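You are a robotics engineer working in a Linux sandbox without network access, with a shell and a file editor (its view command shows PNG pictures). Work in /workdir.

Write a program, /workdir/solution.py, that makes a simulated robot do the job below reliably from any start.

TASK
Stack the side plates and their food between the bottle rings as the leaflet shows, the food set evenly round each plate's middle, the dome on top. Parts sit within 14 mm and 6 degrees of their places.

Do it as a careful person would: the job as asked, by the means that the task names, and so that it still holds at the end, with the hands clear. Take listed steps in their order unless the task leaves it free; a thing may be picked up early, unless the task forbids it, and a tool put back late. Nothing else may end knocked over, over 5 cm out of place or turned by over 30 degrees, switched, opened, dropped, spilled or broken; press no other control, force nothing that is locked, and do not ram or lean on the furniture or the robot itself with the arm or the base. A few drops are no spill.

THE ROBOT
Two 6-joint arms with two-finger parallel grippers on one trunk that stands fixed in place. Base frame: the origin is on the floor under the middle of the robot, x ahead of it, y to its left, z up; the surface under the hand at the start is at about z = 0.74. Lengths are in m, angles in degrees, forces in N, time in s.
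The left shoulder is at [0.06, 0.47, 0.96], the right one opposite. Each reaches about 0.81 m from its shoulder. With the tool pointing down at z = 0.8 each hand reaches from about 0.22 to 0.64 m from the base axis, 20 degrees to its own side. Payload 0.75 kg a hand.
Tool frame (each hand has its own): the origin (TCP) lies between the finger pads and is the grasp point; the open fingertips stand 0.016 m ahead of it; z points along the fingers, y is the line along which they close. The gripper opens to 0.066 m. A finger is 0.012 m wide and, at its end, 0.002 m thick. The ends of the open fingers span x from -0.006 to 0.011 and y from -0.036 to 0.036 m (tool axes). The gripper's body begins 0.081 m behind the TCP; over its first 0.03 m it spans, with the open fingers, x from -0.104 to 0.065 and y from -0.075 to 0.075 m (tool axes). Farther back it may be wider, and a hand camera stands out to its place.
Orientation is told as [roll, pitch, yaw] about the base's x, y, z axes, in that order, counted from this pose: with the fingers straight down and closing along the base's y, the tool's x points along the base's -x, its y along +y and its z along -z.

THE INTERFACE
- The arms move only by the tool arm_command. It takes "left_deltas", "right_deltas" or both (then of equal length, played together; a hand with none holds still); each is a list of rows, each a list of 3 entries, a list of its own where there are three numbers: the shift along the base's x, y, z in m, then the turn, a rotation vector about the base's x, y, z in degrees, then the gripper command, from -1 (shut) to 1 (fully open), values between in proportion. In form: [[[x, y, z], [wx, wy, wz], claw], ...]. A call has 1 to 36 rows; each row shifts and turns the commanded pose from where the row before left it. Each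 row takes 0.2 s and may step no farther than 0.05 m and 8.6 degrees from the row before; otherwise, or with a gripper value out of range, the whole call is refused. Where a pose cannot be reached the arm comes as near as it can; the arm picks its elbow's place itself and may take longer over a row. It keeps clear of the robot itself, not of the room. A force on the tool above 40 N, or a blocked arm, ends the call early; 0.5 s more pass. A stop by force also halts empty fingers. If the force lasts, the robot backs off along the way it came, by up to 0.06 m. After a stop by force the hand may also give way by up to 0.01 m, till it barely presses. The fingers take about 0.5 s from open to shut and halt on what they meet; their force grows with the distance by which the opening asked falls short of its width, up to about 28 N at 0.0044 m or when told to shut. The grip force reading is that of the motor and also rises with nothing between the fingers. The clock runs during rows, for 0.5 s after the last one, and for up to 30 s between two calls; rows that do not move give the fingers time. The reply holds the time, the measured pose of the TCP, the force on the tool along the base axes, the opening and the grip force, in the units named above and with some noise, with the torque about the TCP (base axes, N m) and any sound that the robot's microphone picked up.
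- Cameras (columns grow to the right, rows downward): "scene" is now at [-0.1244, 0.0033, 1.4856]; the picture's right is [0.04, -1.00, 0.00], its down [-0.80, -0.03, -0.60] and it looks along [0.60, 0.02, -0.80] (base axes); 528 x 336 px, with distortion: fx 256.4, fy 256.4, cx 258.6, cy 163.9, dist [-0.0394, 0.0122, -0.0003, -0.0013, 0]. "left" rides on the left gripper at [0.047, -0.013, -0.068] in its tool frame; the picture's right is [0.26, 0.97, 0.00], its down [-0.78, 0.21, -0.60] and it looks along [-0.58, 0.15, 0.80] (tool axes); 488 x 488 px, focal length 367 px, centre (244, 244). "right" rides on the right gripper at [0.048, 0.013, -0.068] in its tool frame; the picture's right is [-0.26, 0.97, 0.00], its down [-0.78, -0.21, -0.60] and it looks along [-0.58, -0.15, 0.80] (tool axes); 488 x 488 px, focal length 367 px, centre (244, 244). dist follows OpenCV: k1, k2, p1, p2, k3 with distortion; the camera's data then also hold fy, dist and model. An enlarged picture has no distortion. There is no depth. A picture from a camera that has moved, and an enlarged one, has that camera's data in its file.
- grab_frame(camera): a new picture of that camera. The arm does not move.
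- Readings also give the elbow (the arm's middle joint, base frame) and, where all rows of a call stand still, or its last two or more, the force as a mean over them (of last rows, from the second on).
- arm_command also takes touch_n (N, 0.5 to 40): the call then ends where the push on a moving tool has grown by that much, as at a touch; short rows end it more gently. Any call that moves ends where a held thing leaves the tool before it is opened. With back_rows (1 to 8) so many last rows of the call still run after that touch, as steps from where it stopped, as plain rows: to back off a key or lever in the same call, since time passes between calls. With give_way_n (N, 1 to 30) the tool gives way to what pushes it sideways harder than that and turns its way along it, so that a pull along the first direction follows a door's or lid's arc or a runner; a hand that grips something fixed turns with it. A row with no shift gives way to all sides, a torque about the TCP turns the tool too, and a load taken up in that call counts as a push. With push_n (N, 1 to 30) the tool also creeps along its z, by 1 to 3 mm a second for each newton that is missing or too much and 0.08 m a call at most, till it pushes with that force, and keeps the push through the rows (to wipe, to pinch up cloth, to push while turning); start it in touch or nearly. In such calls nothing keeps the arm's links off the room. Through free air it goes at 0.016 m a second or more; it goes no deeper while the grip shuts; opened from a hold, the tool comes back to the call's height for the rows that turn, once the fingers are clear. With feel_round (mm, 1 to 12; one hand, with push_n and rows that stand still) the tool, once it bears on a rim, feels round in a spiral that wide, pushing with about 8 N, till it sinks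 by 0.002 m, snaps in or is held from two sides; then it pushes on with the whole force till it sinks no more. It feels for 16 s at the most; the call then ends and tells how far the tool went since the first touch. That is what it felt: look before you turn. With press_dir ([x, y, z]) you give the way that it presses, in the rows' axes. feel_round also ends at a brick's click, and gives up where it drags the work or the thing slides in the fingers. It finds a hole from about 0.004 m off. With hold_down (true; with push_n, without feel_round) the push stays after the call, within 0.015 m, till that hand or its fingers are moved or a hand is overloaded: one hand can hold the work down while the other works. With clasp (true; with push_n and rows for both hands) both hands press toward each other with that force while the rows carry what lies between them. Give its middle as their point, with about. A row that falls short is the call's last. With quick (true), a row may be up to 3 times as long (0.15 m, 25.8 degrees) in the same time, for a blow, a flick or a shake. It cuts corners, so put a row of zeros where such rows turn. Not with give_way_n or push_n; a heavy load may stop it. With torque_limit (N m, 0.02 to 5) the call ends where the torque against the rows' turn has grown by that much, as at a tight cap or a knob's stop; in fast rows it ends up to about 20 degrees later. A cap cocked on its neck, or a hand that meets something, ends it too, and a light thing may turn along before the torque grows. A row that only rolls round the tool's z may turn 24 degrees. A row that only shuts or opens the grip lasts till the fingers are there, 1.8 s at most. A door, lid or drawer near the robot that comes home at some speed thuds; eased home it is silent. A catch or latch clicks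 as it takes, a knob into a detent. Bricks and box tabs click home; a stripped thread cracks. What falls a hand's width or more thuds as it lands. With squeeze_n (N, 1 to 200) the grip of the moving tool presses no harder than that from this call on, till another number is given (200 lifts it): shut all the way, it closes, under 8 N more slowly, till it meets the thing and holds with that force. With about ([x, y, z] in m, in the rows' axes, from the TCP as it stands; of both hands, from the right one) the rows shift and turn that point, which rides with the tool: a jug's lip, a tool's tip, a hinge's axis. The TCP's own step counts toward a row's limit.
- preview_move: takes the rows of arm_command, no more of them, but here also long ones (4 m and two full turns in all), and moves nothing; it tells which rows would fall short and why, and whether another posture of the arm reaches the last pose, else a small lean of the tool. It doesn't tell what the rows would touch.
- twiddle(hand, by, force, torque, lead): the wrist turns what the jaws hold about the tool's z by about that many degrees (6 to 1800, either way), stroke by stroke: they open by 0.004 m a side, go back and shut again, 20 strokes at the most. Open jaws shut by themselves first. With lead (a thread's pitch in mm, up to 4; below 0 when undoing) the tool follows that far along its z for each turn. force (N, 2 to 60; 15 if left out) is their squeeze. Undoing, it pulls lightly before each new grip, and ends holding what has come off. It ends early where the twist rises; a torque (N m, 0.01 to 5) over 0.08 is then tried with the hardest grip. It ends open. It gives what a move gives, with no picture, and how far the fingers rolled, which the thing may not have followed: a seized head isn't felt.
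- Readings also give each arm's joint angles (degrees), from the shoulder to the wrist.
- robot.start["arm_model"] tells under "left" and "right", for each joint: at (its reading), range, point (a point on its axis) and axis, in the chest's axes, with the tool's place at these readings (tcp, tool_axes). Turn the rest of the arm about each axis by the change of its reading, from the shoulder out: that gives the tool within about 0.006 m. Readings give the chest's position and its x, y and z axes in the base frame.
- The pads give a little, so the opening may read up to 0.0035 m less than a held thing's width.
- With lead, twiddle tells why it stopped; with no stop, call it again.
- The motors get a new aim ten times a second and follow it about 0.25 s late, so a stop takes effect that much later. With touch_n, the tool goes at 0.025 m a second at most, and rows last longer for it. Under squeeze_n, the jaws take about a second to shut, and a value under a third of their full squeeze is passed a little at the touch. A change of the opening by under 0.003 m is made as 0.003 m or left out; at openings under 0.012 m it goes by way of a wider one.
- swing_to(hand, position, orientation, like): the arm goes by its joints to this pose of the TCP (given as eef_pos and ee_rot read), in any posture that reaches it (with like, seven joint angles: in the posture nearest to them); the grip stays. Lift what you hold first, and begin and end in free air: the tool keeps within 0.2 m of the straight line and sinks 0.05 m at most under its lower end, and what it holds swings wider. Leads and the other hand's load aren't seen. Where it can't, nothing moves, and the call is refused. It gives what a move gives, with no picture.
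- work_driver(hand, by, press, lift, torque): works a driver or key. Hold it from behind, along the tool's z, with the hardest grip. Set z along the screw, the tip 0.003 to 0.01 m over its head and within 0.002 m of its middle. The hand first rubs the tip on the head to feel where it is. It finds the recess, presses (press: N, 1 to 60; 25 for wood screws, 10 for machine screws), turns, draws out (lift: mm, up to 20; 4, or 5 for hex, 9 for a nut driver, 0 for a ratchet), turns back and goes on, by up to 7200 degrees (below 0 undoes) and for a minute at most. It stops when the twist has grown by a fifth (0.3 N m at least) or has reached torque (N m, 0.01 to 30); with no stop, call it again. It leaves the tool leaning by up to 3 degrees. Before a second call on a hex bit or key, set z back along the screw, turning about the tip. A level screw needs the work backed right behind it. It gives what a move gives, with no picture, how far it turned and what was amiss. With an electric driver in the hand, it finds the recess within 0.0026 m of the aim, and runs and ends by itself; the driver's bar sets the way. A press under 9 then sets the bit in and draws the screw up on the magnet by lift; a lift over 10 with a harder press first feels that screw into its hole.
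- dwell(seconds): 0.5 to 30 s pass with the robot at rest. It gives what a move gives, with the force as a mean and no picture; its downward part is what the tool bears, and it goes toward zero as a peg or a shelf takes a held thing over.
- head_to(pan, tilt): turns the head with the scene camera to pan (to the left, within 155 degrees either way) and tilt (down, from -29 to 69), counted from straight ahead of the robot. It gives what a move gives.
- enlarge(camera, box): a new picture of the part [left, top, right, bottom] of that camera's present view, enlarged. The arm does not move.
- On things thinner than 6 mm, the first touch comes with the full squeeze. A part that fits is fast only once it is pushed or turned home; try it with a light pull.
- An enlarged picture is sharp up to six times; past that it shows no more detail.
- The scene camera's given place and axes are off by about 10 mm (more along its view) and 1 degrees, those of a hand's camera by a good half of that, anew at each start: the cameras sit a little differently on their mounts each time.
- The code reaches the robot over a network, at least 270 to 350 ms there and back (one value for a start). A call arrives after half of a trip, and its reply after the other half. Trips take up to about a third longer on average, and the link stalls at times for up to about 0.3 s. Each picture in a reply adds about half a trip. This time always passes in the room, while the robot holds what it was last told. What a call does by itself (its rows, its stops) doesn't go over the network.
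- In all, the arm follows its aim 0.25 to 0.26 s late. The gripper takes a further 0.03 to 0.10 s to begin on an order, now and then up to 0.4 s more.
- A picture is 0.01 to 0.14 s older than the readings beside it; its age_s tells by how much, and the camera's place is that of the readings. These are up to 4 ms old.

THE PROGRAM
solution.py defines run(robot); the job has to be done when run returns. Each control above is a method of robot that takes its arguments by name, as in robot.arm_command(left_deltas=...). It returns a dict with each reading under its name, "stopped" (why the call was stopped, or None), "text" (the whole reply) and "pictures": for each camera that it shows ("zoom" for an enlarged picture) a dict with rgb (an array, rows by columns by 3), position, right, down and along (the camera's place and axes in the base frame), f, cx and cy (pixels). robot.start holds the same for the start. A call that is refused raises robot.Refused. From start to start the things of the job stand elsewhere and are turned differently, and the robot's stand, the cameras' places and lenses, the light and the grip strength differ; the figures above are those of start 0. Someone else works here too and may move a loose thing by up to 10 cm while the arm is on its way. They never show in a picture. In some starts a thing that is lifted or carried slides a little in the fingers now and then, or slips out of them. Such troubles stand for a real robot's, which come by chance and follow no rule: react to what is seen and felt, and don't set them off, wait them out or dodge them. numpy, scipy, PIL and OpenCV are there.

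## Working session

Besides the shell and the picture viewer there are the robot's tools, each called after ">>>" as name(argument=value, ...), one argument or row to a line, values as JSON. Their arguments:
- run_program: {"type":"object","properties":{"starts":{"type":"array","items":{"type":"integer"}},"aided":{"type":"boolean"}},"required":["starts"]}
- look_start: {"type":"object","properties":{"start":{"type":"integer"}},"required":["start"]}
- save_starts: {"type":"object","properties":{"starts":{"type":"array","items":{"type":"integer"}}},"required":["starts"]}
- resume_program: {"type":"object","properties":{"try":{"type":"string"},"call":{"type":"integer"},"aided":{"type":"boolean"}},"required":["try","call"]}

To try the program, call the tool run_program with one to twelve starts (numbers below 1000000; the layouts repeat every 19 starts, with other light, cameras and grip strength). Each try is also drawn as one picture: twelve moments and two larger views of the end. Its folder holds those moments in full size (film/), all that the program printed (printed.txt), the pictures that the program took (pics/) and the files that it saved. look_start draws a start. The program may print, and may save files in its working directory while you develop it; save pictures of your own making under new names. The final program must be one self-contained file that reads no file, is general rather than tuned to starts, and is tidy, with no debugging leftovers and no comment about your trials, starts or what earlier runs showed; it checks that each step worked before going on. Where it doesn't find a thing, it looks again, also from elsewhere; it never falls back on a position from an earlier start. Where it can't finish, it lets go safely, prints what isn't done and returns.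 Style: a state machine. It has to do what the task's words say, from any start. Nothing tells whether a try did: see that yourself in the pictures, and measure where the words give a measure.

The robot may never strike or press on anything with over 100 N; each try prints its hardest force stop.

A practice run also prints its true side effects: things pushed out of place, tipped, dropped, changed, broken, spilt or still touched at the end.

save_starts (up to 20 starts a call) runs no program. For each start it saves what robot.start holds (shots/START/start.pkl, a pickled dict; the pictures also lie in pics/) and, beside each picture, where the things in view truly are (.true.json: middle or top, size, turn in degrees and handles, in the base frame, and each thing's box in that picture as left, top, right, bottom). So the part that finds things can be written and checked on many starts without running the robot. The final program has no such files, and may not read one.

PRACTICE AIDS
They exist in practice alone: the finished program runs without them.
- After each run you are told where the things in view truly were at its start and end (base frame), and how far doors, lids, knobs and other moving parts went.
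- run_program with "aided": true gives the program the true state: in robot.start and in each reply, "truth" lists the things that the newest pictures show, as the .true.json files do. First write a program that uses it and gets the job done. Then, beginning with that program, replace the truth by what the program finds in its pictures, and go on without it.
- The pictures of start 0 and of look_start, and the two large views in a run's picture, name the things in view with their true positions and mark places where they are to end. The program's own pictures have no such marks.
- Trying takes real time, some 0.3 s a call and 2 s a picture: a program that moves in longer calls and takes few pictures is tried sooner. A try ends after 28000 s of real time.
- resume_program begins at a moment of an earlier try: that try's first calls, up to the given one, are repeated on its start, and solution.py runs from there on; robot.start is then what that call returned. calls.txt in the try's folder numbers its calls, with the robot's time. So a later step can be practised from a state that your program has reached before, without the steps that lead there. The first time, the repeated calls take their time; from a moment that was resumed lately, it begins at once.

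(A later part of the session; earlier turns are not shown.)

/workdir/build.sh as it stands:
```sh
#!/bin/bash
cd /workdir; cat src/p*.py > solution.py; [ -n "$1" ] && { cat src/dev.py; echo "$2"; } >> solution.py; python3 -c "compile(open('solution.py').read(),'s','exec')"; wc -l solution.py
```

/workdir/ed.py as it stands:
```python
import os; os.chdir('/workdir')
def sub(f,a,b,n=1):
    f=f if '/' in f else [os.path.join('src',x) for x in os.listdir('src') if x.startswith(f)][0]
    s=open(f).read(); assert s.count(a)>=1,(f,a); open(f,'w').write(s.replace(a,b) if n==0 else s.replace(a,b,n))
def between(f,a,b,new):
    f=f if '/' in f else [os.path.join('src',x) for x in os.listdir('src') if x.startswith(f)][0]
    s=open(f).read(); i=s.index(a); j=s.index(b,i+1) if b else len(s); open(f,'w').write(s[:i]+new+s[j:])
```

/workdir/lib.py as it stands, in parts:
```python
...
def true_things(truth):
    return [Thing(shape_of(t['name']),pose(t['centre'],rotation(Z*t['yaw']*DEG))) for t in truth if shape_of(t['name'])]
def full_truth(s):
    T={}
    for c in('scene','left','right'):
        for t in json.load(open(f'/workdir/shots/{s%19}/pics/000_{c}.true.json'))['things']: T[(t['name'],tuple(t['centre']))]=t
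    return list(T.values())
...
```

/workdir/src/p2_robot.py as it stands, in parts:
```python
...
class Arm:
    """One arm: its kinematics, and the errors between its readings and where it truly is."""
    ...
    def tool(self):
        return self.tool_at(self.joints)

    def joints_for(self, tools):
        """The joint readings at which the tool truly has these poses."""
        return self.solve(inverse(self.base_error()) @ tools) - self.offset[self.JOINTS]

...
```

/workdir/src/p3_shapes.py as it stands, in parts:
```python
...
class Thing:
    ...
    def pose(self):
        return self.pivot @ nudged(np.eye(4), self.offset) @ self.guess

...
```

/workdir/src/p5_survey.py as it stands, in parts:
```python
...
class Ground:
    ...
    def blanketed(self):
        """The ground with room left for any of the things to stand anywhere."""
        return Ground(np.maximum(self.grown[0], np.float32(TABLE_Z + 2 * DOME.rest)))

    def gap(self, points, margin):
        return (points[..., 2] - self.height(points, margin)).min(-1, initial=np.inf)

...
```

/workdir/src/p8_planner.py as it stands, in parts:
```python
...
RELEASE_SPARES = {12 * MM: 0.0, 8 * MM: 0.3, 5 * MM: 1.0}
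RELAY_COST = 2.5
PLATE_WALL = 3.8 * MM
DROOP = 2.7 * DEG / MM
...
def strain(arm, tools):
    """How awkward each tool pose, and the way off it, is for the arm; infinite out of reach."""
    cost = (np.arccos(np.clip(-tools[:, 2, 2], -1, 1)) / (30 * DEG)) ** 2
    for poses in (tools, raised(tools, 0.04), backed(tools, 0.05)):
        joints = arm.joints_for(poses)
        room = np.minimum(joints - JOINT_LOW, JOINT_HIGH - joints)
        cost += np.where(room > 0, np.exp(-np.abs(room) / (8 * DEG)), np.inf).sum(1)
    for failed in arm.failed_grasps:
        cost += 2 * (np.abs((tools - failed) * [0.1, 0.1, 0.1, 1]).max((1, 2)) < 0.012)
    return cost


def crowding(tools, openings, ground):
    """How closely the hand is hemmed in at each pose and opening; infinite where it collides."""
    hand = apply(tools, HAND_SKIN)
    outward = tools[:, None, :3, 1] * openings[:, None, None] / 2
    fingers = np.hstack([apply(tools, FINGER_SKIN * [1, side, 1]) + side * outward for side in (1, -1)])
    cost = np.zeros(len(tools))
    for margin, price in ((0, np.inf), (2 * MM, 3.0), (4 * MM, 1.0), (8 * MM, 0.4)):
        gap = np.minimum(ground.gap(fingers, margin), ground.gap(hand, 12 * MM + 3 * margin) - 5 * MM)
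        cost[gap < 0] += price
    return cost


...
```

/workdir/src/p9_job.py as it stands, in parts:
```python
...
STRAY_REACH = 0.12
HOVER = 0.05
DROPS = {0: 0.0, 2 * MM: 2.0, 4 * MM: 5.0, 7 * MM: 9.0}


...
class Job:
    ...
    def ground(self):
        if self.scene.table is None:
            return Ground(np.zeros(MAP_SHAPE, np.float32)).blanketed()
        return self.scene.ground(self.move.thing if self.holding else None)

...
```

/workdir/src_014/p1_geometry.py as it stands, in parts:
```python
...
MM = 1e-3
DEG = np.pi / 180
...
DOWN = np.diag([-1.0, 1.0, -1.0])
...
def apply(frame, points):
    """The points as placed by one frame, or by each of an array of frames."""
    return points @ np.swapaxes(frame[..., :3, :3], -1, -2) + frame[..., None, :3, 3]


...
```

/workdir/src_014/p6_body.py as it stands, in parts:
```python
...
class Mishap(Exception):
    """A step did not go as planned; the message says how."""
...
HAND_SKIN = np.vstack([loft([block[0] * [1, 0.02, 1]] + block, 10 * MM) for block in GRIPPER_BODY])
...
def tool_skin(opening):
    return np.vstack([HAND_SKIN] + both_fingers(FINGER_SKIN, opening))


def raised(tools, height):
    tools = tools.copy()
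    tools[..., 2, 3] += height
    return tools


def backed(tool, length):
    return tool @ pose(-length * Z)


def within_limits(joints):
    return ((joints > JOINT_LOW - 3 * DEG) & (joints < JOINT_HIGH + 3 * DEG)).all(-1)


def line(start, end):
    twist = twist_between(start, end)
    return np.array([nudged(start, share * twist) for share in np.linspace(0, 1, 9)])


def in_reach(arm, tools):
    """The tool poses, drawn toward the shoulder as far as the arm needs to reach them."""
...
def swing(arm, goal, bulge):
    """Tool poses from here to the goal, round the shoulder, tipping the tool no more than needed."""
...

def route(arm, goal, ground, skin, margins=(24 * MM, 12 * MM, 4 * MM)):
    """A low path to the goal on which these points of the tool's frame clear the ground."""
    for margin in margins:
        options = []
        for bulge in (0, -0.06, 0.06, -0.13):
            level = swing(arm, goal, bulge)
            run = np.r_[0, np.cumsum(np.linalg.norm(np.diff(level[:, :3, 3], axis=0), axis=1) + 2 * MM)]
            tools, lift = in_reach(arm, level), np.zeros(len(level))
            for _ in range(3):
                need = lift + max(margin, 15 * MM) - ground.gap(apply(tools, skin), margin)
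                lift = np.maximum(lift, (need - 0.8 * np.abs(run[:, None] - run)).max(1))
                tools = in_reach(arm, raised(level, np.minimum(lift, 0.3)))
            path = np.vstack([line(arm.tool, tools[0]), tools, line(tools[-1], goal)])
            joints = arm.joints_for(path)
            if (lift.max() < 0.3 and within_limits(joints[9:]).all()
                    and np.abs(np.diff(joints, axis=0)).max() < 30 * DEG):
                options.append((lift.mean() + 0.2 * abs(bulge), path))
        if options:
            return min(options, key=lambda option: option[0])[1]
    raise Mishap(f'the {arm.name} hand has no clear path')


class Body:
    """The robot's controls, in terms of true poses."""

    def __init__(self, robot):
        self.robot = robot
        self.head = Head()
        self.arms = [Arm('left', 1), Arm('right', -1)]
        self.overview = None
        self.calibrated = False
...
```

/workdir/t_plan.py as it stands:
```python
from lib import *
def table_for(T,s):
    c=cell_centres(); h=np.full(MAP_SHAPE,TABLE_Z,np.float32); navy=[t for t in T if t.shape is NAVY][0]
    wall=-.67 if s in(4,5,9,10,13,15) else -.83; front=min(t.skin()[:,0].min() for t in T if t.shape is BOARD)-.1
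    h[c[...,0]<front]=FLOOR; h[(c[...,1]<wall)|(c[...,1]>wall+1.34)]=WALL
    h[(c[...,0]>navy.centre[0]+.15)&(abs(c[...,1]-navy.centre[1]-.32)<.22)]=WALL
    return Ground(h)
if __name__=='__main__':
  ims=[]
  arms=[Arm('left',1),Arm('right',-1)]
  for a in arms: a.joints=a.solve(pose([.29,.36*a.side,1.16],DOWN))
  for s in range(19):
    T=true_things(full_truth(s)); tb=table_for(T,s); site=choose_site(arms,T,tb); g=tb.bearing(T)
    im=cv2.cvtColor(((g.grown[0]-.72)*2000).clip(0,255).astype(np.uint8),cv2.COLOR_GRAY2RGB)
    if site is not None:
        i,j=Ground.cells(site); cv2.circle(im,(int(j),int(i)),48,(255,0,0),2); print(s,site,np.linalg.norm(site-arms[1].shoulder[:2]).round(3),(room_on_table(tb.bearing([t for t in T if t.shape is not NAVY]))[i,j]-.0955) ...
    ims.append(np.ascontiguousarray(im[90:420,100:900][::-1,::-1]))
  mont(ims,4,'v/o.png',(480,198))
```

```bash
cd /workdir; cat > /tmp/t.py <<'EOF'
import sys; sys.path.insert(0,'/workdir')
from t_plan import *
a=Arm('right',-1); T=true_things(full_truth(10)); tb=table_for(T,10)
a.joints=np.array([-16.4525,39.7992,86.4325,18.3119,82.7707,-141.728])*DEG
goal=pose([.29,-.36,1.16],DOWN); print(a.tool.round(2), a.joints_for(goal)/DEG)
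for g in (tb,tb.blanketed()):
  for bulge in (0,-.06,.06,-.13):
    level=swing(a,goal,bulge); gap=g.gap(apply(level,tool_skin(.066)),.004); J=a.joints_for(level)/DEG
    print(bulge,gap.min().round(2),gap.argmin(),J.min(0).round(),J.max(0).round())
print(apply(level,tool_skin(.066))[...,1].min(1).round(2))
EOF
python3 /tmp/t.py
```

```text
[[ 0.37 -0.86 -0.35  0.45]
 [-0.75 -0.5   0.43 -0.52]
 [-0.54  0.1  -0.83  0.81]
 [ 0.    0.    0.    1.  ]] [ 25.56   -16.7752  88.2604   0.     108.5148  25.56  ]
0 -1.02 0 [ -16.  -17.   86.   -0.   66. -142.] [ 26.  40. 103.  26. 109.  26.]
-0.06 -1.02 0 [ -16.  -18.   86.   -0.   63. -142.] [ 26.  40. 116.  27. 109.  26.]
0.06 -1.02 0 [ -16.  -17.   86.   -0.   70. -142.] [ 26.  40.  91.  25. 109.  26.]
-0.13 -1.02 0 [ -16.  -27.   86.   -0.   61. -142.] [ 26.  40. 129.  27. 109.  26.]
0 -1.02 0 [ -16.  -17.   86.   -0.   66. -142.] [ 26.  40. 103.  26. 109.  26.]
-0.06 -1.02 0 [ -16.  -18.   86.   -0.   63. -142.] [ 26.  40. 116.  27. 109.  26.]
0.06 -1.02 0 [ -16.  -17.   86.   -0.   70. -142.] [ 26.  40.  91.  25. 109.  26.]
-0.13 -1.02 0 [ -16.  -27.   86.   -0.   61. -142.] [ 26.  40. 129.  27. 109.  26.]
[-0.67 -0.66 -0.64 -0.63 -0.62 -0.61 -0.6  -0.59 -0.58 -0.57 -0.56 -0.55 -0.55 -0.54 -0.54 -0.53 -0.53 -0.52 -0.52 -0.52 -0.51 -0.51 -0.51 -0.5  -0.5  -0.49 -0.49 -0.49 -0.49 -0.49 -0.48
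 -0.48 -0.48 -0.48 -0.47 -0.47 -0.46 -0.46 -0.45 -0.44 -0.43]
```

```bash
cd /workdir; cat > /tmp/e4.py <<'EOF'
import sys; sys.path.insert(0,'/workdir')
from ed import *
between('p6','def route(','class Body:','''def arch(arm, level, ground, skin, margin, cornered):
    """The poses lifted as far as these points of the tool's frame need, and a price for it.

    If `cornered`, the first poses may be too near to a wall.
    """
    run = np.r_[0, np.cumsum(np.linalg.norm(np.diff(level[:, :3, 3], axis=0), axis=1) + 2 * MM)]
    tools, lift = in_reach(arm, level), np.zeros(len(level))
    for _ in range(3):
        gap = ground.gap(apply(tools, skin), margin)
        leaving = np.logical_and.accumulate(gap < -0.5) & (run < 0.1) & cornered
        need = np.where(leaving, 0, lift + max(margin, 15 * MM) - gap)
        lift = np.maximum(lift, (need - 0.8 * np.abs(run[:, None] - run)).max(1))
        tools = in_reach(arm, raised(level, np.minimum(lift, 0.3)))
    return tools, lift.mean() + leaving.sum() if lift.max() < 0.3 else np.inf


def route(arm, goal, ground, skin, margins=(24 * MM, 12 * MM, 4 * MM)):
    """A low path to the goal on which these points of the tool's frame clear the ground."""
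    for margin in margins:
        options = []
        for bulge in (0, -0.06, 0.06, -0.13):
            tools, price = arch(arm, swing(arm, goal, bulge), ground, skin, margin, margin < 5 * MM)
            path = np.vstack([line(arm.tool, tools[0]), tools, line(tools[-1], goal)])
            joints = arm.joints_for(path)
            if (np.isfinite(price) and within_limits(joints[9:]).all()
                    and np.abs(np.diff(joints, axis=0)).max() < 30 * DEG):
                options.append((price + 0.2 * abs(bulge), path))
        if options:
            return min(options, key=lambda option: option[0])[1]
    raise Mishap(f'the {arm.name} hand has no clear path')


''')
sub('p8','''    hand = apply(tools, HAND_SKIN)
''','''    hand = apply(tools, np.vstack([HAND_SKIN, HAND_SKIN[::3] - HOVER * Z]))
''')
sub('p9','HOVER = 0.05\n','')
sub('p8','RELAY_COST = 2.5\n','HOVER = 0.05\nRELAY_COST = 2.5\n')
sub('p8','backed(tools, 0.05)','backed(tools, HOVER)')
EOF
python3 /tmp/e4.py; (python3 t_plan2.py 10 4 5 > v/a0.txt 2>&1 &  python3 t_plan2.py 9 13 15 > v/a1.txt 2>&1; wait); cat v/a0.txt v/a1.txt; ./build.sh dev 'DOUBT=0.25'
```

```text
10 [ 0.46 -0.48] 22s 17 naR=2 apR=2 apR=5 apR>8 apR=0 riL>8 riR=3 paL>7 paR=2 brR=0 brR=1 riL>8 riR=3 paR=2 peR=1 peR=1 doR=0 None
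4 [ 0.46 -0.47] 23s 17 naR=3 apR=2 apR=5 apR>8 apR=0 riL>8 riR=3 paL>7 paR=2 brR=0 brR=1 riL>8 riR=3 paR=2 peR=1 peR=1 doR=0 None
5 [ 0.46 -0.48] 22s 16 naR=2 apR=1 apR=2 apR=3 riL>5 riR=1 paL>6 paR=2 brR=0 brR=0 riL>5 riR=1 paR=2 peR=1 peR=1 doR=0 None
9 [ 0.49 -0.47] 23s 17 naR=2 apR=2 apR=5 apL>7 apR=3 riL>8 riR=3 paL>7 paR=2 brR=0 brR=1 riL>8 riR=3 paR=2 peR=1 peR=1 doR=0 None
13 [ 0.44 -0.5 ] 18s 16 naR=2 apR=1 apR=2 apR=3 riL>5 riR=1 paL>6 paR=2 brR=0 brR=0 riL>5 riR=1 paR=2 peR=1 peR=1 doR=0 None
15 [ 0.52 -0.51] 16s 16 naR=2 apR=1 apR=1 apR=3 riL>7 riR=4 paL>7 paR=2 brR=0 brR=1 riL>7 riR=4 paR=2 peR=3 peR=3 doR=0 None
2275 solution.py
```

>>> run_program(
  starts=[4,9,6,8,12,13],
  aided=true,
)

```text
start 4: the program ran to its end; ended at 4341 s after 1227 calls; force stops 0; side effects: none; picture: runs/015_start4/film.png
truly, at the start (base frame, m): navy side plate middle [0.591, 0.033, 0.75], turned -71.0 degrees; pale blue side plate middle [0.592, 0.299, 0.75], turned -77.0 degrees; patterned side plate middle [0.589, -0.245, 0.75], turned 77.0 degrees; bottle ring middle [0.385, 0.44, 0.77], turned -87.0 degrees; bottle ring middle [0.378, 0.214, 0.77], turned -89.0 degrees; bottle dome middle [0.379, -0.262, 0.792], turned -85.0 degrees; apple piece middle [0.412, 0.085, 0.764], turned -95.0 degrees; apple piece middle [0.356, 0.085, 0.764], turned -95.0 degrees; apple piece middle [0.414, 0.0, 0.764], turned -90.0 degrees; brownie middle [0.307, 0.007, 0.759], turned 91.0 degrees; brownie middle [0.415, -0.09, 0.763], turned -85.0 degrees; mini pepper middle [0.354, -0.065, 0.761], turned 4.0 degrees; mini pepper middle [0.354, -0.113, 0.761], turned 6.0 degrees; snack board middle [0.383, -0.005, 0.745], turned -90.0 degrees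; stacking leaflet middle [0.851, 0.365, 0.873], turned -92.0 degrees
truly, at the end (base frame, m): navy side plate middle [0.591, 0.033, 0.75], turned -71.0 degrees; pale blue side plate middle [0.592, 0.299, 0.75], turned -77.0 degrees; patterned side plate middle [0.589, -0.245, 0.75], turned 77.0 degrees; bottle ring middle [0.385, 0.44, 0.77], turned -87.0 degrees; bottle ring middle [0.378, 0.214, 0.77], turned -89.0 degrees; bottle dome middle [0.379, -0.262, 0.792], turned -85.0 degrees; apple piece middle [0.412, 0.085, 0.764], turned -95.0 degrees; apple piece middle [0.356, 0.085, 0.764], turned -95.0 degrees; apple piece middle [0.414, 0.0, 0.764], turned -90.0 degrees; brownie middle [0.307, 0.007, 0.759], turned 91.0 degrees; brownie middle [0.415, -0.09, 0.763], turned -85.0 degrees; mini pepper middle [0.354, -0.065, 0.761], turned 4.0 degrees; mini pepper middle [0.354, -0.113, 0.761], turned 6.0 degrees
. ] [18s]
calibrate: the right hand has no clear path
 65 c1038 recover  [0s]
 66 c1038 start    [0s]
 67 c1041 calibrate n=14 pale(-9 13 0 y0 t0/0) navy(-9 11 0 y0 t0/0) patt(-7 9 -0 y0 t0/0) bott(-9 15 -0 y-0 t0/0) bott(-9 13 -0 y-0 t0/0) dome(-9 9 -0 y-0 t0/0) boar(-11 11 -0 y-0 t0/0)
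   left [-0.6 -0.2  0.2  2.6 -0.5  1.7 -9.9  9.6 -1.5  0.   0.1 -0.1 -5.3 -2.6  6.3 -0.3 -0.1  0.3]
   right [ 0.2  0.1  0.4  0.3 -0.5  1.1 -6.8  6.1  0.6  0.  -0.2  0.  -1.1 -0.3 -2.8  0.1  0.3  0.2]
   head [-0.   0.   2.5  0.6 -0.2  0. ] [17s]
calibrate: the right hand has no clear path
 68 c1085 recover  [0s]
 69 c1085 start    [0s]
 70 c1088 calibrate n=14 pale(-9 13 0 y0 t0/0) navy(-8 11 0 y0 t0/0) patt(-7 9 -0 y0 t0/0) bott(-9 15 -0 y-0 t0/0) bott(-9 13 -0 y-0 t0/0) dome(-9 9 -0 y-0 t0/0) boar(-11 11 -0 y-0 t0/0)
   left [-0.6 -0.2  0.2  2.6 -0.5  1.7 -9.7  9.6 -1.4  0.   0.1 -0.1 -5.2 -2.5  6.3 -0.3 -0.1  0.3]
   right [ 0.2  0.1  0.3  0.3 -0.5  1.1 -6.7  6.1  0.4  0.  -0.2  0.  -1.  -0.2 -2.8  0.1  0.3  0.2]
   head [-0.   0.   2.4  0.6 -0.2  0. ] [17s]
calibrate: the right hand has no clear path
 71 c1132 recover  [0s]
 72 c1132 start    [0s]
 73 c1135 calibrate n=14 pale(-9 13 0 y0 t0/0) navy(-9 11 0 y0 t0/0) patt(-7 9 -0 y0 t0/0) bott(-9 15 -0 y-0 t0/0) bott(-9 13 -0 y-0 t0/0) dome(-9 9 -0 y-0 t0/0) boar(-11 11 -0 y-0 t0/0)
   left [-0.6 -0.2  0.2  2.6 -0.5  1.7 -9.7  9.7 -1.5  0.   0.1 -0.1 -5.3 -2.5  6.1 -0.3 -0.1  0.3]
   right [ 0.2  0.1  0.3  0.3 -0.5  1.1 -6.8  6.1  0.4  0.  -0.2  0.  -1.1 -0.2 -2.8  0.1  0.3  0.2]
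   head [ 0.  -0.   2.5  0.6 -0.2  0. ] [18s]
calibrate: the right hand has no clear path
 74 c1179 recover  [0s]
 75 c1179 start    [0s]
 76 c1182 calibrate n=14 pale(-9 13 0 y0 t0/0) navy(-9 11 0 y0 t0/0) patt(-7 9 -0 y0 t0/0) bott(-9 15 -0 y-0 t0/0) bott(-9 13 -0 y-0 t0/0) dome(-9 9 -0 y-0 t0/0) boar(-11 11 -0 y-0 t0/0) brow(-13 10 4 y-4 t24/23)
   left [-0.6 -0.2  0.2  2.6 -0.5  1.7 -9.8  9.7 -1.5  0.   0.1 -0.1 -5.2 -2.6  6.1 -0.3 -0.1  0.3]
   right [ 0.2  0.1  0.3  0.3 -0.5  1.1 -6.9  6.2  0.5  0.  -0.2  0.  -1.1 -0.1 -2.8  0.1  0.3  0.2]
   head [ 0.  -0.   2.5  0.7 -0.2  0. ] [17s]
calibrate: the right hand has no clear path
 77 c1226 recover  [0s]
Not done (the right hand has no clear path). Still to be stacked: navy plate, apple piece, apple piece, apple piece, bottle ring, pale blue plate, brownie, brownie, bottle ring, patterned plate, pepper, pepper, dome.
 78 c1226 finish   [0s]
moves 0 mishaps 26 calls 1228 sim 4341.2 real 3107

start 9: the program ran to its end; ended at 5114 s after 2401 calls; force stops 0; side effects: none; picture: runs/015_start9/film.png
truly, at the start (base frame, m): navy side plate middle [0.577, 0.021, 0.75], turned -86.0 degrees; pale blue side plate middle [0.573, 0.313, 0.75], turned -91.0 degrees; patterned side plate middle [0.615, -0.252, 0.75], turned -143.0 degrees; bottle ring middle [0.376, 0.407, 0.77], turned -81.0 degrees; bottle ring middle [0.382, 0.233, 0.77], turned -103.0 degrees; bottle dome middle [0.387, -0.268, 0.792], turned -78.0 degrees; apple piece middle [0.424, 0.088, 0.764], turned -100.0 degrees; apple piece middle [0.368, 0.092, 0.764], turned -100.0 degrees; apple piece middle [0.419, 0.003, 0.764], turned -95.0 degrees; brownie middle [0.338, 0.013, 0.763], turned -27.0 degrees; brownie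 middle [0.443, -0.143, 0.76], turned -77.0 degrees; mini pepper middle [0.354, -0.057, 0.761], turned -1.0 degrees; mini pepper middle [0.351, -0.105, 0.761], turned 2.0 degrees; snack board middle [0.388, 0.001, 0.745], turned -94.0 degrees; stacking leaflet middle [0.81, 0.362, 0.873], turned -88.0 degrees
truly, at the end (base frame, m): navy side plate middle [0.563, -0.473, 0.75], turned 145.0 degrees; pale blue side plate middle [0.563, -0.474, 0.816], turned 173.0 degrees; patterned side plate middle [0.615, -0.252, 0.75], turned -143.0 degrees; bottle ring middle [0.565, -0.472, 0.776], turned -90.0 degrees; bottle ring middle [0.382, 0.233, 0.77], turned -103.0 degrees; bottle dome middle [0.396, -0.342, 0.792], turned -76.0 degrees; apple piece middle [0.537, -0.485, 0.76], turned -59.0 degrees; apple piece middle [0.56, -0.441, 0.76], turned 180.0 degrees; brownie middle [0.331, -0.164, 0.753], turned 0.0 degrees; brownie middle [0.418, -0.196, 0.753], turned -45.0 degrees; mini pepper middle [0.354, -0.057, 0.761], turned -1.0 degrees; mini pepper middle [0.351, -0.105, 0.761], turned 2.0 degrees
-6.] [0s]
478 c2255 carry    bott(-1 0 1 y-0 t0/0) open 2.0 F[-23.  -3.   1.] [0s]
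479 c2259 set_down bott(-0 2 3 y-0 t1/0) open 14.0 goal-err bott(-1 1 0 y0 t0/0) F[24.  4. -2.] [0s]
480 c2266 check    bott(-1 1 1 y-0 t0/0) open 65.5 s0.90 goal-err bott(-1 1 0 y0 t0/0) [0s]
481 c2269 survey   n=14 ?appl(0 0 0 y-1 t0/0) ?appl(-26 5 -0 y-30 t0/0) ?appl(-2 0 1 y-1 t0/0) [1s]
482 c2275 decide   [0s]
483 c2275 inspect  appl(-26 5 -0 y-30 t0/0) -> appl(-1 1 0 y-1 t0/0) s0.89  [1s]
484 c2283 survey   n=14 ?appl(0 0 0 y-1 t0/0) ?appl(-2 0 1 y-1 t0/0) [1s]
485 c2287 decide   [0s]
486 c2287 inspect  appl(0 0 0 y-1 t0/0) -> appl(-0 0 0 y-0 t0/0) s0.90  [1s]
487 c2296 survey   n=14 ?appl(-2 0 1 y-1 t0/0) [1s]
488 c2300 decide   [0s]
489 c2300 inspect  appl(-2 0 1 y-1 t0/0) -> appl(-2 0 0 y0 t0/0) s0.92  [1s]
490 c2309 survey   n=14  [1s]
491 c2313 decide   right bottle ring cost 4.7 w2/18 to [ 56.2 -47.2  77.6] [1s]
492 c2313 approach bott(-0 1 1 y-0 t0/0) open 65.5 s0.91 [1s]
493 c2322 grip     bott(-0 2 1 y-0 t0/0) open 2.0 F[19.  4.  2.] [0s]
494 c2329 lift     bott(0 1 0 y-1 t1/0) open 2.0 F[-3. -0. -5.] [0s]
495 c2332 carry    bott(-0 -0 1 y-0 t0/1) open 2.0 F[3. 1. 2.] [0s]
496 c2336 set_down bott(-2 -0 -0 y-0 t1/0) open 14.0 goal-err bott(-3 0 0 y0 t0/0) F[ 0. -1. -5.] [0s]
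497 c2341 check    bott(-1 0 1 y0 t0/0) open 65.8 s0.95 goal-err bott(-3 0 0 y0 t0/0) [0s]
498 c2344 survey   n=14 ?navy(-1 1 0 y0 t0/0) [1s]
499 c2349 decide   [0s]
500 c2349 inspect  navy(-1 1 0 y0 t0/0) -> navy(-1 1 0 y0 t0/0) s0.78  [4s]
501 c2358 survey   n=14  [1s]
502 c2362 decide   right pale blue plate cost 2.1 w4/20 to [ 56.2 -47.2  81.6] [0s]
503 c2362 approach pale(-2 3 0 y0 t0/0) open 65.8 s0.96 [1s]
504 c2370 grip     pale(-3 3 0 y0 t0/0) open 4.2 F[-6. -5.  3.] [0s]
505 c2376 lift     pale(-2 2 0 y0 t6/7) open 5.3 F[  9.  11. -11.] [0s]
506 c2379 carry    pale(-2 0 1 y0 t0/0) open 5.9 F[-10.  -5.  -2.] [1s]
507 c2387 set_down pale(-1 -0 1 y0 t1/0) open 16.2 goal-err pale(-1 2 0 y0 t0/0) F[ 0. -1. -6.] [0s]
508 c2393 check    pale(-2 1 1 y0 t0/0) open 65.8 s0.87 goal-err pale(-1 2 0 y0 t0/0) [0s]
509 c2396 survey   n=14 ?appl(-1 1 -0 y-1 t0/0) [1s]
510 c2401 decide   [0s]
511 c2401 inspect  appl(-1 1 -0 y-1 t0/0) -> appl(-1 1 -0 y-1 t0/0) s0.88  [0s]
Not done (the apple piece cannot be made out). Still to be stacked: pale blue plate, brownie, brownie, bottle ring, patterned plate, pepper, pepper, dome.
512 c2401 finish   [0s]
moves 41 mishaps 0 calls 2402 sim 5112.0 real 4267

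start 6: the program ran to its end; ended at 3472 s after 1498 calls; force stops 0; side effects: none; picture: runs/015_start6/film.png
truly, at the start (base frame, m): navy side plate middle [0.589, -0.14, 0.75], turned 158.0 degrees; pale blue side plate middle [0.596, 0.132, 0.75], turned -85.0 degrees; patterned side plate middle [0.614, -0.435, 0.75], turned -20.0 degrees; bottle ring middle [0.394, 0.25, 0.77], turned -83.0 degrees; bottle ring middle [0.387, 0.076, 0.77], turned -83.0 degrees; bottle dome middle [0.389, -0.394, 0.792], turned -74.0 degrees; apple piece middle [0.394, -0.053, 0.764], turned -92.0 degrees; apple piece middle [0.338, -0.057, 0.764], turned -92.0 degrees; apple piece middle [0.402, -0.138, 0.764], turned -87.0 degrees; brownie middle [0.34, -0.142, 0.763], turned -87.0 degrees; brownie middle [0.418, -0.265, 0.763], turned -106.0 degrees; mini pepper middle [0.346, -0.207, 0.761], turned 7.0 degrees; mini pepper middle [0.349, -0.255, 0.761], turned 10.0 degrees; snack board middle [0.37, -0.145, 0.745], turned -86.0 degrees
truly, at the end (base frame, m): navy side plate middle [0.444, -0.602, 0.75], turned 34.0 degrees; pale blue side plate middle [0.609, -0.229, 0.75], turned -120.0 degrees; patterned side plate middle [0.614, -0.435, 0.75], turned -20.0 degrees; bottle ring middle [0.365, 0.074, 0.77], turned -121.0 degrees; bottle ring middle [0.518, -0.067, 0.77], turned 30.0 degrees; bottle dome middle [0.389, -0.394, 0.792], turned -74.0 degrees; apple piece middle [0.418, -0.616, 0.76], turned -60.0 degrees; apple piece middle [0.445, -0.57, 0.76], turned 180.0 degrees; apple piece middle [0.474, -0.615, 0.76], turned 61.0 degrees; brownie middle [0.476, -0.236, 0.753], turned 44.0 degrees; brownie middle [0.484, -0.306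, 0.753], turned 135.0 degrees; mini pepper middle [0.345, -0.207, 0.761], turned 8.0 degrees; mini pepper middle [0.349, -0.255, 0.761], turned 10.0 degrees
1s]
302 c1361 approach pale(-3 0 1 y0 t0/0) open 65.9 s0.89 [1s]
303 c1369 grip     pale(-2 -1 -0 y0 t0/1) open 3.9 F[-3.  0.  3.] [0s]
304 c1374 lift     pale(-1 -2 -0 y0 t1/1) open 4.0 F[ -0.   0. -10.] [0s]
305 c1377 carry    pale(-1 2 0 y0 t1/2) open 4.2 F[ 0. -1.  1.] [0s]
306 c1380 set_down pale(-0 2 0 y0 t0/0) open 15.9 goal-err pale(0 2 0 y0 t0/0) F[ 8.  6. -5.] [0s]
307 c1387 check    pale(-3 1 0 y0 t0/0) open 65.5 s0.90 goal-err pale(0 2 0 y0 t0/0) [0s]
308 c1390 survey   n=14 ?navy(-1 0 -0 y0 t0/0) ?bott(-1 0 1 y1 t0/0) ?appl(1 -0 -0 y-0 t0/0) appl(161 77 -6 y59 t104/0) appl(6 31 -0 y-173 t163/0) [1s]
309 c1395 decide   [0s]
310 c1395 inspect  navy(-1 0 -0 y0 t0/0) -> navy(-1 1 0 y0 t0/0) s0.79  [3s]
311 c1404 survey   n=14 ?bott(-1 0 1 y1 t0/0) ?appl(1 -0 -0 y-0 t0/0) appl(161 77 -6 y59 t104/0) appl(6 31 -0 y-173 t163/0) [1s]
312 c1408 decide   [0s]
313 c1408 inspect  bott(-1 0 1 y1 t0/0) -> bott(-1 0 1 y1 t0/0) s0.93  [15s]
314 c1417 survey   n=14 ?appl(1 -0 -0 y-0 t0/0) appl(161 77 -6 y59 t104/0) appl(6 31 -0 y-173 t163/0) [1s]
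315 c1421 decide   [0s]
316 c1421 inspect  appl(1 -0 -0 y-0 t0/0) -> appl(0 -0 -0 y-0 t0/0) s0.90  [1s]
317 c1430 survey   n=14 appl(161 77 -6 y59 t104/0) appl(6 31 -0 y-173 t163/0) [1s]
318 c1434 decide   right bottle ring cost 0.5 w2/18 to [51.3 -6.7 77. ] [0s]
319 c1434 approach bott(-2 0 1 y1 t0/0) open 65.5 s0.94 [1s]
320 c1441 grip     bott(-2 0 -0 y-0 t0/0) open 2.0 F[-5.  2.  1.] [0s]
321 c1449 lift     bott(-2 0 1 y0 t1/0) open 2.0 F[ 2. -0. -6.] [0s]
322 c1452 carry    bott(-4 2 1 y0 t0/1) open 2.0 F[-6. -6.  3.] [0s]
323 c1455 set_down bott(-4 1 2 y0 t0/0) open 13.9 goal-err bott(-5 -0 0 y0 t0/0) F[ 2.  2. -5.] [0s]
324 c1464 check    bott(-3 1 0 y0 t0/0) open 65.5 s0.88 goal-err bott(-5 -0 0 y0 t0/0) [0s]
325 c1467 survey   n=14 ?appl(0 -0 -0 y-0 t0/0) appl(161 77 -6 y59 t104/0) ?appl(6 31 -0 y-173 t163/0) [1s]
326 c1472 decide   [0s]
327 c1472 inspect  appl(0 -0 -0 y-0 t0/0) -> appl(-0 -1 -0 y-1 t0/0) s0.81  [1s]
328 c1480 survey   n=14 appl(161 77 -6 y59 t104/0) ?appl(6 31 -0 y-173 t163/0) [1s]
329 c1484 decide   [0s]
330 c1484 inspect  appl(6 31 -0 y-173 t163/0) -> appl(-2 -2 0 y-1 t0/0) s0.90  [11s]
331 c1494 survey   n=14 appl(161 77 -6 y59 t104/0) [1s]
332 c1498 decide   [1s]
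Not done (no hand can bring the apple piece to its place). Still to be stacked: apple piece, brownie, bottle ring, patterned plate, pepper, pepper, dome.
333 c1498 finish   [0s]
moves 26 mishaps 5 calls 1499 sim 3459.4 real 2861

start 8: the program ran to its end; ended at 2990 s after 1326 calls; force stops 0; side effects: none; picture: runs/015_start8/film.png
truly, at the start (base frame, m): navy side plate middle [0.591, -0.128, 0.75], turned -94.0 degrees; pale blue side plate middle [0.585, 0.11, 0.75], turned -72.0 degrees; patterned side plate middle [0.605, -0.494, 0.75], turned -15.0 degrees; bottle ring middle [0.494, 0.329, 0.77], turned -75.0 degrees; bottle ring middle [0.367, 0.099, 0.77], turned -91.0 degrees; bottle dome middle [0.39, -0.437, 0.792], turned -86.0 degrees; apple piece middle [0.412, -0.065, 0.764], turned -95.0 degrees; apple piece middle [0.356, -0.065, 0.764], turned -95.0 degrees; apple piece middle [0.477, -0.323, 0.754], turned -87.0 degrees; brownie middle [0.404, -0.145, 0.763], turned -176.0 degrees; brownie middle [0.585, -0.275, 0.753], turned -71.0 degrees; mini pepper middle [0.354, -0.215, 0.761], turned 4.0 degrees; mini pepper middle [0.339, -0.272, 0.761], turned -34.0 degrees; snack board middle [0.383, -0.155, 0.745], turned -90.0 degrees
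truly, at the end (base frame, m): navy side plate middle [0.431, -0.624, 0.75], turned 134.0 degrees; pale blue side plate middle [0.592, -0.209, 0.75], turned -67.0 degrees; patterned side plate middle [0.605, -0.494, 0.75], turned -15.0 degrees; bottle ring middle [0.494, 0.329, 0.77], turned -75.0 degrees; bottle ring middle [0.639, -0.684, 0.77], turned -30.0 degrees; bottle dome middle [0.39, -0.437, 0.792], turned -86.0 degrees; apple piece middle [0.404, -0.639, 0.76], turned -60.0 degrees; apple piece middle [0.431, -0.593, 0.76], turned -179.0 degrees; apple piece middle [0.455, -0.639, 0.76], turned 60.0 degrees; brownie middle [0.503, -0.37, 0.753], turned 134.0 degrees; brownie middle [0.49, -0.296, 0.753], turned 44.0 degrees; mini pepper middle [0.354, -0.215, 0.761], turned 4.0 degrees; mini pepper middle [0.339, -0.272, 0.761], turned -34.0 degrees
.] [0s]
258 c1191 check    brow(-6 -1 -0 y1 t0/0) open 66.0 s0.77 goal-err brow(-9 -3 0 y1 t0/0) [0s]
259 c1194 survey   n=14 ?navy(-5 -1 -0 y0 t0/0) appl(96 67 9 y99 t112/0) appl(4 22 -1 y-5 t0/0) [1s]
260 c1200 decide   [0s]
261 c1200 inspect  navy(-5 -1 -0 y0 t0/0) -> navy(-5 -2 -0 y0 t0/0) s0.82  [1s]
262 c1209 survey   n=14 appl(96 67 9 y99 t112/0) appl(4 22 -1 y-5 t0/0) [1s]
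263 c1213 decide   right pale blue plate cost 1.8 w4/20 to [ 58.5 -21.1  75. ] [1s]
264 c1213 approach pale(-5 -2 -0 y0 t0/0) open 66.0 s0.87 [1s]
265 c1221 grip     pale(-8 -2 -0 y0 t0/0) open 4.0 F[6. 0. 0.] [0s]
266 c1228 lift     pale(-5 -1 0 y0 t1/1) open 4.3 F[  0.   1. -10.] [0s]
267 c1231 carry    pale(-5 -2 1 y0 t1/1) open 4.3 F[ 6.  5. -9.] [1s]
268 c1235 set_down pale(-3 -0 3 y0 t1/0) open 16.1 goal-err pale(-7 -2 0 y0 t0/0) F[ 9.  7. -6.] [0s]
269 c1241 check    pale(-6 -0 0 y0 t0/0) open 65.7 s0.91 goal-err pale(-7 -2 0 y0 t0/0) [0s]
270 c1244 survey   n=14 ?bott(-6 -2 -0 y-1 t0/0) appl(96 67 9 y99 t112/0) ?appl(-6 -1 -0 y-1 t0/0) appl(4 22 -1 y-5 t0/0) [1s]
271 c1249 decide   [0s]
272 c1249 inspect  bott(-6 -2 -0 y-1 t0/0) -> bott(-5 -2 0 y-0 t0/0) s0.96  [15s]
273 c1257 survey   n=14 appl(96 67 9 y99 t112/0) ?appl(-6 -1 -0 y-1 t0/0) appl(4 22 -1 y-5 t0/0) [1s]
274 c1261 decide   [0s]
275 c1261 inspect  appl(-6 -1 -0 y-1 t0/0) -> appl(-6 -1 -0 y-1 t0/0) s0.88  [1s]
276 c1269 survey   n=14 appl(96 67 9 y99 t112/0) appl(4 22 -1 y-5 t0/0) [1s]
277 c1273 decide   right bottle ring cost 0.7 w2/18 to [ 63.3 -68.3  77. ] [0s]
278 c1273 approach bott(-6 -2 0 y-1 t0/0) open 65.7 s0.93 [1s]
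279 c1281 grip     bott(-5 -3 -1 y0 t0/0) open 1.9 F[10. -4. -0.] [0s]
280 c1289 lift     bott(-4 -3 -1 y1 t1/1) open 1.9 F[ 1.  0. -6.] [0s]
281 c1292 carry    bott(-5 -2 0 y-1 t1/1) open 1.9 F[-15.   4.   1.] [0s]
282 c1297 set_down bott(-6 0 -0 y-0 t0/0) open 13.9 goal-err bott(-6 1 0 y0 t0/0) F[-0. -2. -5.] [0s]
283 c1304 check    bott(-5 -1 1 y-0 t0/0) open 66.0 s0.92 goal-err bott(-6 1 0 y0 t0/0) [0s]
284 c1307 survey   n=14 appl(96 67 9 y99 t112/0) ?appl(4 22 -1 y-5 t0/0) [1s]
285 c1312 decide   [0s]
286 c1312 inspect  appl(4 22 -1 y-5 t0/0) -> appl(-5 -1 -0 y-0 t0/0) s0.90  [11s]
287 c1322 survey   n=14 appl(96 67 9 y99 t112/0) [1s]
288 c1326 decide   [1s]
Not done (no hand can bring the apple piece to its place). Still to be stacked: apple piece, brownie, bottle ring, patterned plate, pepper, pepper, dome.
289 c1326 finish   [0s]
moves 24 mishaps 5 calls 1327 sim 2977.9 real 2468

start 12: the program ran to its end; ended at 4985 s after 2269 calls; force stops 0; side effects: none; picture: runs/015_start12/film.png
truly, at the start (base frame, m): navy side plate middle [0.591, -0.136, 0.75], turned -102.0 degrees; pale blue side plate middle [0.603, 0.124, 0.75], turned -96.0 degrees; patterned side plate middle [0.649, -0.379, 0.75], turned -84.0 degrees; bottle ring middle [0.391, 0.297, 0.77], turned -107.0 degrees; bottle ring middle [0.388, 0.104, 0.77], turned -68.0 degrees; bottle dome middle [0.394, -0.489, 0.792], turned 173.0 degrees; apple piece middle [0.42, -0.049, 0.764], turned -94.0 degrees; apple piece middle [0.364, -0.051, 0.764], turned -94.0 degrees; apple piece middle [0.424, -0.134, 0.764], turned -89.0 degrees; brownie middle [0.324, -0.148, 0.761], turned 29.0 degrees; brownie middle [0.434, -0.255, 0.763], turned 78.0 degrees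; mini pepper middle [0.366, -0.201, 0.761], turned 5.0 degrees; mini pepper middle [0.341, -0.266, 0.761], turned 55.0 degrees; snack board middle [0.393, -0.14, 0.745], turned -88.0 degrees
truly, at the end (base frame, m): navy side plate middle [0.563, -0.611, 0.75], turned 170.0 degrees; pale blue side plate middle [0.562, -0.61, 0.816], turned -162.0 degrees; patterned side plate middle [0.649, -0.379, 0.75], turned -84.0 degrees; bottle ring middle [0.391, 0.297, 0.77], turned -107.0 degrees; bottle ring middle [0.564, -0.611, 0.776], turned -91.0 degrees; bottle dome middle [0.394, -0.489, 0.792], turned 173.0 degrees; apple piece middle [0.563, -0.578, 0.76], turned -179.0 degrees; apple piece middle [0.539, -0.625, 0.76], turned -60.0 degrees; brownie middle [0.455, -0.351, 0.753], turned -90.0 degrees; brownie middle [0.505, -0.415, 0.753], turned 180.0 degrees; mini pepper middle [0.364, -0.199, 0.761], turned 6.0 degrees; mini pepper middle [0.34, -0.265, 0.761], turned 56.0 degrees
pen 5.4 F[-2. -0. -0.] [1s]
458 c2127 set_down pale(0 -2 1 y0 t0/0) open 17.4 goal-err pale(-1 -1 0 y0 t0/0) F[ 4.  0. -5.] [0s]
459 c2133 check    pale(1 -3 0 y0 t0/0) open 65.7 s0.84 goal-err pale(-1 -1 0 y0 t0/0) [0s]
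460 c2136 survey   n=14 ?navy(1 -2 -0 y0 t0/0) ?appl(2 -4 -0 y-1 t0/0) ?appl(1 -2 -1 y-1 t0/0) [1s]
461 c2141 decide   [0s]
462 c2141 inspect  navy(1 -2 -0 y0 t0/0) -> navy(1 -3 -0 y0 t0/0) s0.80  [1s]
463 c2152 survey   n=14 ?appl(2 -4 -0 y-1 t0/0) ?appl(1 -2 -1 y-1 t0/0) [1s]
464 c2156 decide   [0s]
465 c2156 inspect  appl(1 -2 -1 y-1 t0/0) -> appl(1 -2 -1 y-1 t0/0) s0.50  [11s]
466 c2167 survey   n=14 ?appl(2 -4 -0 y-1 t0/0) [1s]
467 c2171 decide   [0s]
468 c2171 inspect  appl(2 -4 -0 y-1 t0/0) -> appl(-23 -10 -5 y-41 t122/0) s0.90  [10s]
469 c2180 survey   n=14 appl(-23 -10 -5 y-41 t122/0) [1s]
470 c2184 decide   right pale blue plate cost 1.8 w4/20 to [ 56.9 -19.5  75. ] [0s]
471 c2184 approach pale(1 -3 0 y0 t0/0) open 65.7 s0.84 [1s]
472 c2192 grip     pale(4 -1 -1 y0 t0/1) open 4.8 F[-8.  0.  1.] [0s]
473 c2198 lift     pale(2 -2 0 y0 t0/0) open 5.1 F[  2.   1. -10.] [0s]
474 c2201 carry    pale(1 -2 2 y0 t0/1) open 5.1 F[ 1. -1.  1.] [1s]
475 c2205 set_down pale(0 -2 1 y0 t0/0) open 17.1 goal-err pale(0 -5 0 y0 t0/0) F[ 7.  6. -6.] [0s]
476 c2211 check    pale(2 -2 0 y0 t0/0) open 65.7 s0.92 goal-err pale(0 -5 0 y0 t0/0) [0s]
477 c2214 survey   n=14 ?appl(-22 -10 -5 y-41 t122/0) [1s]
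478 c2219 decide   [0s]
479 c2219 inspect  appl(-22 -10 -5 y-41 t122/0) -> appl(1 -4 -0 y-1 t0/0) s0.90  [11s]
480 c2229 survey   n=14  [1s]
481 c2233 decide   right pale blue plate cost 1.8 w4/20 to [ 56.4 -61.4  81.6] [0s]
482 c2233 approach pale(2 -3 0 y0 t0/0) open 65.7 s0.91 [1s]
483 c2241 grip     pale(1 -3 0 y0 t0/0) open 5.4 F[-9. -8.  6.] [0s]
484 c2247 lift     pale(3 -0 -6 y0 t5/2) open 5.4 F[  7.   9. -10.] [0s]
485 c2250 carry    pale(2 -3 -0 y0 t3/3) open 5.4 F[-11.   1.  -2.] [1s]
486 c2255 set_down pale(2 -4 -0 y0 t0/0) open 17.4 goal-err pale(2 -4 0 y0 t0/0) F[ 2. -0. -5.] [0s]
487 c2261 check    pale(1 -3 0 y0 t0/0) open 65.7 s0.84 goal-err pale(2 -4 0 y0 t0/0) [0s]
488 c2264 survey   n=14 ?navy(1 -3 -0 y0 t0/0) [1s]
489 c2269 decide   [0s]
490 c2269 inspect  navy(1 -3 -0 y0 t0/0) -> navy(1 -3 -0 y0 t0/0) s0.80  [0s]
Not done (the navy plate cannot be made out). Still to be stacked: pale blue plate, brownie, bottle ring, patterned plate, pepper, pepper, dome.
491 c2269 finish   [0s]
moves 42 mishaps 8 calls 2270 sim 4983.1 real 3962

start 13: the program ran to its end; ended at 5116 s after 2382 calls; force stops 0; side effects: none; picture: runs/015_start13/film.png
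truly, at the start (base frame, m): navy side plate middle [0.535, 0.037, 0.75], turned 166.0 degrees; pale blue side plate middle [0.543, 0.276, 0.75], turned -92.0 degrees; patterned side plate middle [0.563, -0.297, 0.75], turned 179.0 degrees; bottle ring middle [0.387, 0.454, 0.77], turned -90.0 degrees; bottle ring middle [0.323, 0.253, 0.77], turned -93.0 degrees; bottle dome middle [0.332, -0.275, 0.792], turned 152.0 degrees; apple piece middle [0.355, 0.073, 0.764], turned -95.0 degrees; apple piece middle [0.299, 0.072, 0.764], turned -95.0 degrees; apple piece middle [0.359, -0.012, 0.764], turned -89.0 degrees; brownie middle [0.282, 0.001, 0.763], turned -7.0 degrees; brownie middle [0.36, -0.102, 0.763], turned -84.0 degrees; mini pepper middle [0.299, -0.078, 0.761], turned 4.0 degrees; mini pepper middle [0.3, -0.126, 0.761], turned 7.0 degrees; snack board middle [0.327, -0.018, 0.745], turned -89.0 degrees
truly, at the end (base frame, m): navy side plate middle [0.434, -0.478, 0.75], turned 26.0 degrees; pale blue side plate middle [0.434, -0.478, 0.816], turned -60.0 degrees; patterned side plate middle [0.563, -0.297, 0.75], turned 179.0 degrees; bottle ring middle [0.435, -0.477, 0.776], turned -179.0 degrees; bottle ring middle [0.323, 0.253, 0.77], turned -93.0 degrees; bottle dome middle [0.332, -0.275, 0.792], turned 152.0 degrees; apple piece middle [0.408, -0.493, 0.76], turned -59.0 degrees; apple piece middle [0.436, -0.447, 0.76], turned -179.0 degrees; brownie middle [0.433, -0.126, 0.753], turned -135.0 degrees; brownie middle [0.465, -0.188, 0.753], turned -134.0 degrees; mini pepper middle [0.299, -0.079, 0.761], turned 5.0 degrees; mini pepper middle [0.299, -0.127, 0.761], turned 7.0 degrees
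14  [1s]
488 c2240 decide   right pale blue plate cost 1.9 w4/20 to [ 43.4 -48.2  81.6] [0s]
489 c2240 approach pale(1 -6 -0 y0 t0/0) open 65.8 s0.90 [1s]
490 c2250 grip     pale(1 -5 -0 y0 t0/0) open 4.1 F[-14.  -2.   4.] [0s]
491 c2256 lift     pale(1 -5 -1 y0 t1/1) open 4.1 F[  7.   2. -11.] [0s]
492 c2259 carry    pale(0 -5 0 y0 t1/1) open 4.1 F[-0. -1.  0.] [1s]
493 c2263 set_down pale(-1 -5 -0 y0 t0/0) open 16.1 goal-err pale(-0 -4 0 y0 t0/0) F[-2. -1. -6.] [0s]
494 c2271 check    pale(-1 -4 1 y0 t0/0) open 66.0 s0.90 goal-err pale(-0 -4 0 y0 t0/0) [0s]
495 c2274 survey   n=14  [1s]
496 c2279 decide   right brownie cost 0.3 w45/61 to [ 45.6 -48.2  82.5] [1s]
497 c2279 approach brow(2 -5 0 y-1 t0/0) open 66.0 s0.83 [1s]
498 c2287 grip     brow(2 -4 0 y0 t0/0) open 39.4 F[-1. -1.  3.] [0s]
499 c2293 lift     brow(2 -5 -1 y0 t0/0) open 38.9 F[ 4.  3. -4.] [0s]
500 c2296 carry    brow(0 -5 0 y-1 t0/0) open 38.9 F[11.  0. -3.] [0s]
501 c2300 set_down brow(1 -5 0 y-1 t0/0) open 57.1 goal-err brow(0 -7 0 y-1 t0/0) F[-1.  0. -5.] [0s]
502 c2306 check    brow(0 -5 1 y0 t0/0) open 66.0 s0.89 goal-err brow(0 -7 0 y-1 t0/0) [0s]
503 c2309 survey   n=14 ?bott(0 -5 0 y-1 t0/0) ?appl(-0 -6 0 y-1 t0/0) [1s]
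504 c2314 decide   [0s]
505 c2314 inspect  bott(0 -5 0 y-1 t0/0) -> bott(-0 -5 0 y-1 t0/0) s0.90  [19s]
506 c2323 survey   n=14 ?appl(-0 -6 0 y-1 t0/0) [1s]
507 c2327 decide   [0s]
508 c2327 inspect  appl(-0 -6 0 y-1 t0/0) -> appl(-28 1 -5 y130 t125/0) s0.82  [13s]
509 c2336 survey   n=14 appl(-28 1 -5 y130 t125/0) [1s]
510 c2340 decide   right brownie cost 0.3 w45/61 to [ 46.5 -19.5  75.3] [3s]
511 c2340 approach brow(-0 -5 1 y-0 t0/0) open 66.0 s0.88 [1s]
512 c2349 grip     brow(-1 -5 1 y-0 t0/0) open 40.8 F[-4.  1.  1.] [0s]
513 c2357 lift     brow(-1 -4 2 y0 t1/0) open 40.6 F[-0.  1. -6.] [0s]
514 c2360 carry    brow(2 -5 1 y0 t0/1) open 40.8 F[-12.  -7.   1.] [0s]
515 c2364 set_down brow(3 -4 2 y-1 t1/0) open 56.6 goal-err brow(0 -7 0 y-1 t0/0) F[-0. -0. -6.] [0s]
516 c2374 check    brow(1 -4 0 y-1 t0/0) open 65.8 s0.83 goal-err brow(0 -7 0 y-1 t0/0) [0s]
517 c2377 survey   n=14 appl(-28 1 -5 y130 t125/0) ?appl(0 -6 -0 y-2 t0/0) [1s]
518 c2382 decide   [0s]
519 c2382 inspect  appl(0 -6 -0 y-2 t0/0) -> appl(0 -6 -0 y-2 t0/0) s0.88  [0s]
Not done (the apple piece cannot be made out). Still to be stacked: apple piece, brownie, brownie, bottle ring, patterned plate, pepper, pepper, dome.
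520 c2382 finish   [0s]
moves 43 mishaps 3 calls 2383 sim 5113.6 real 4356
```

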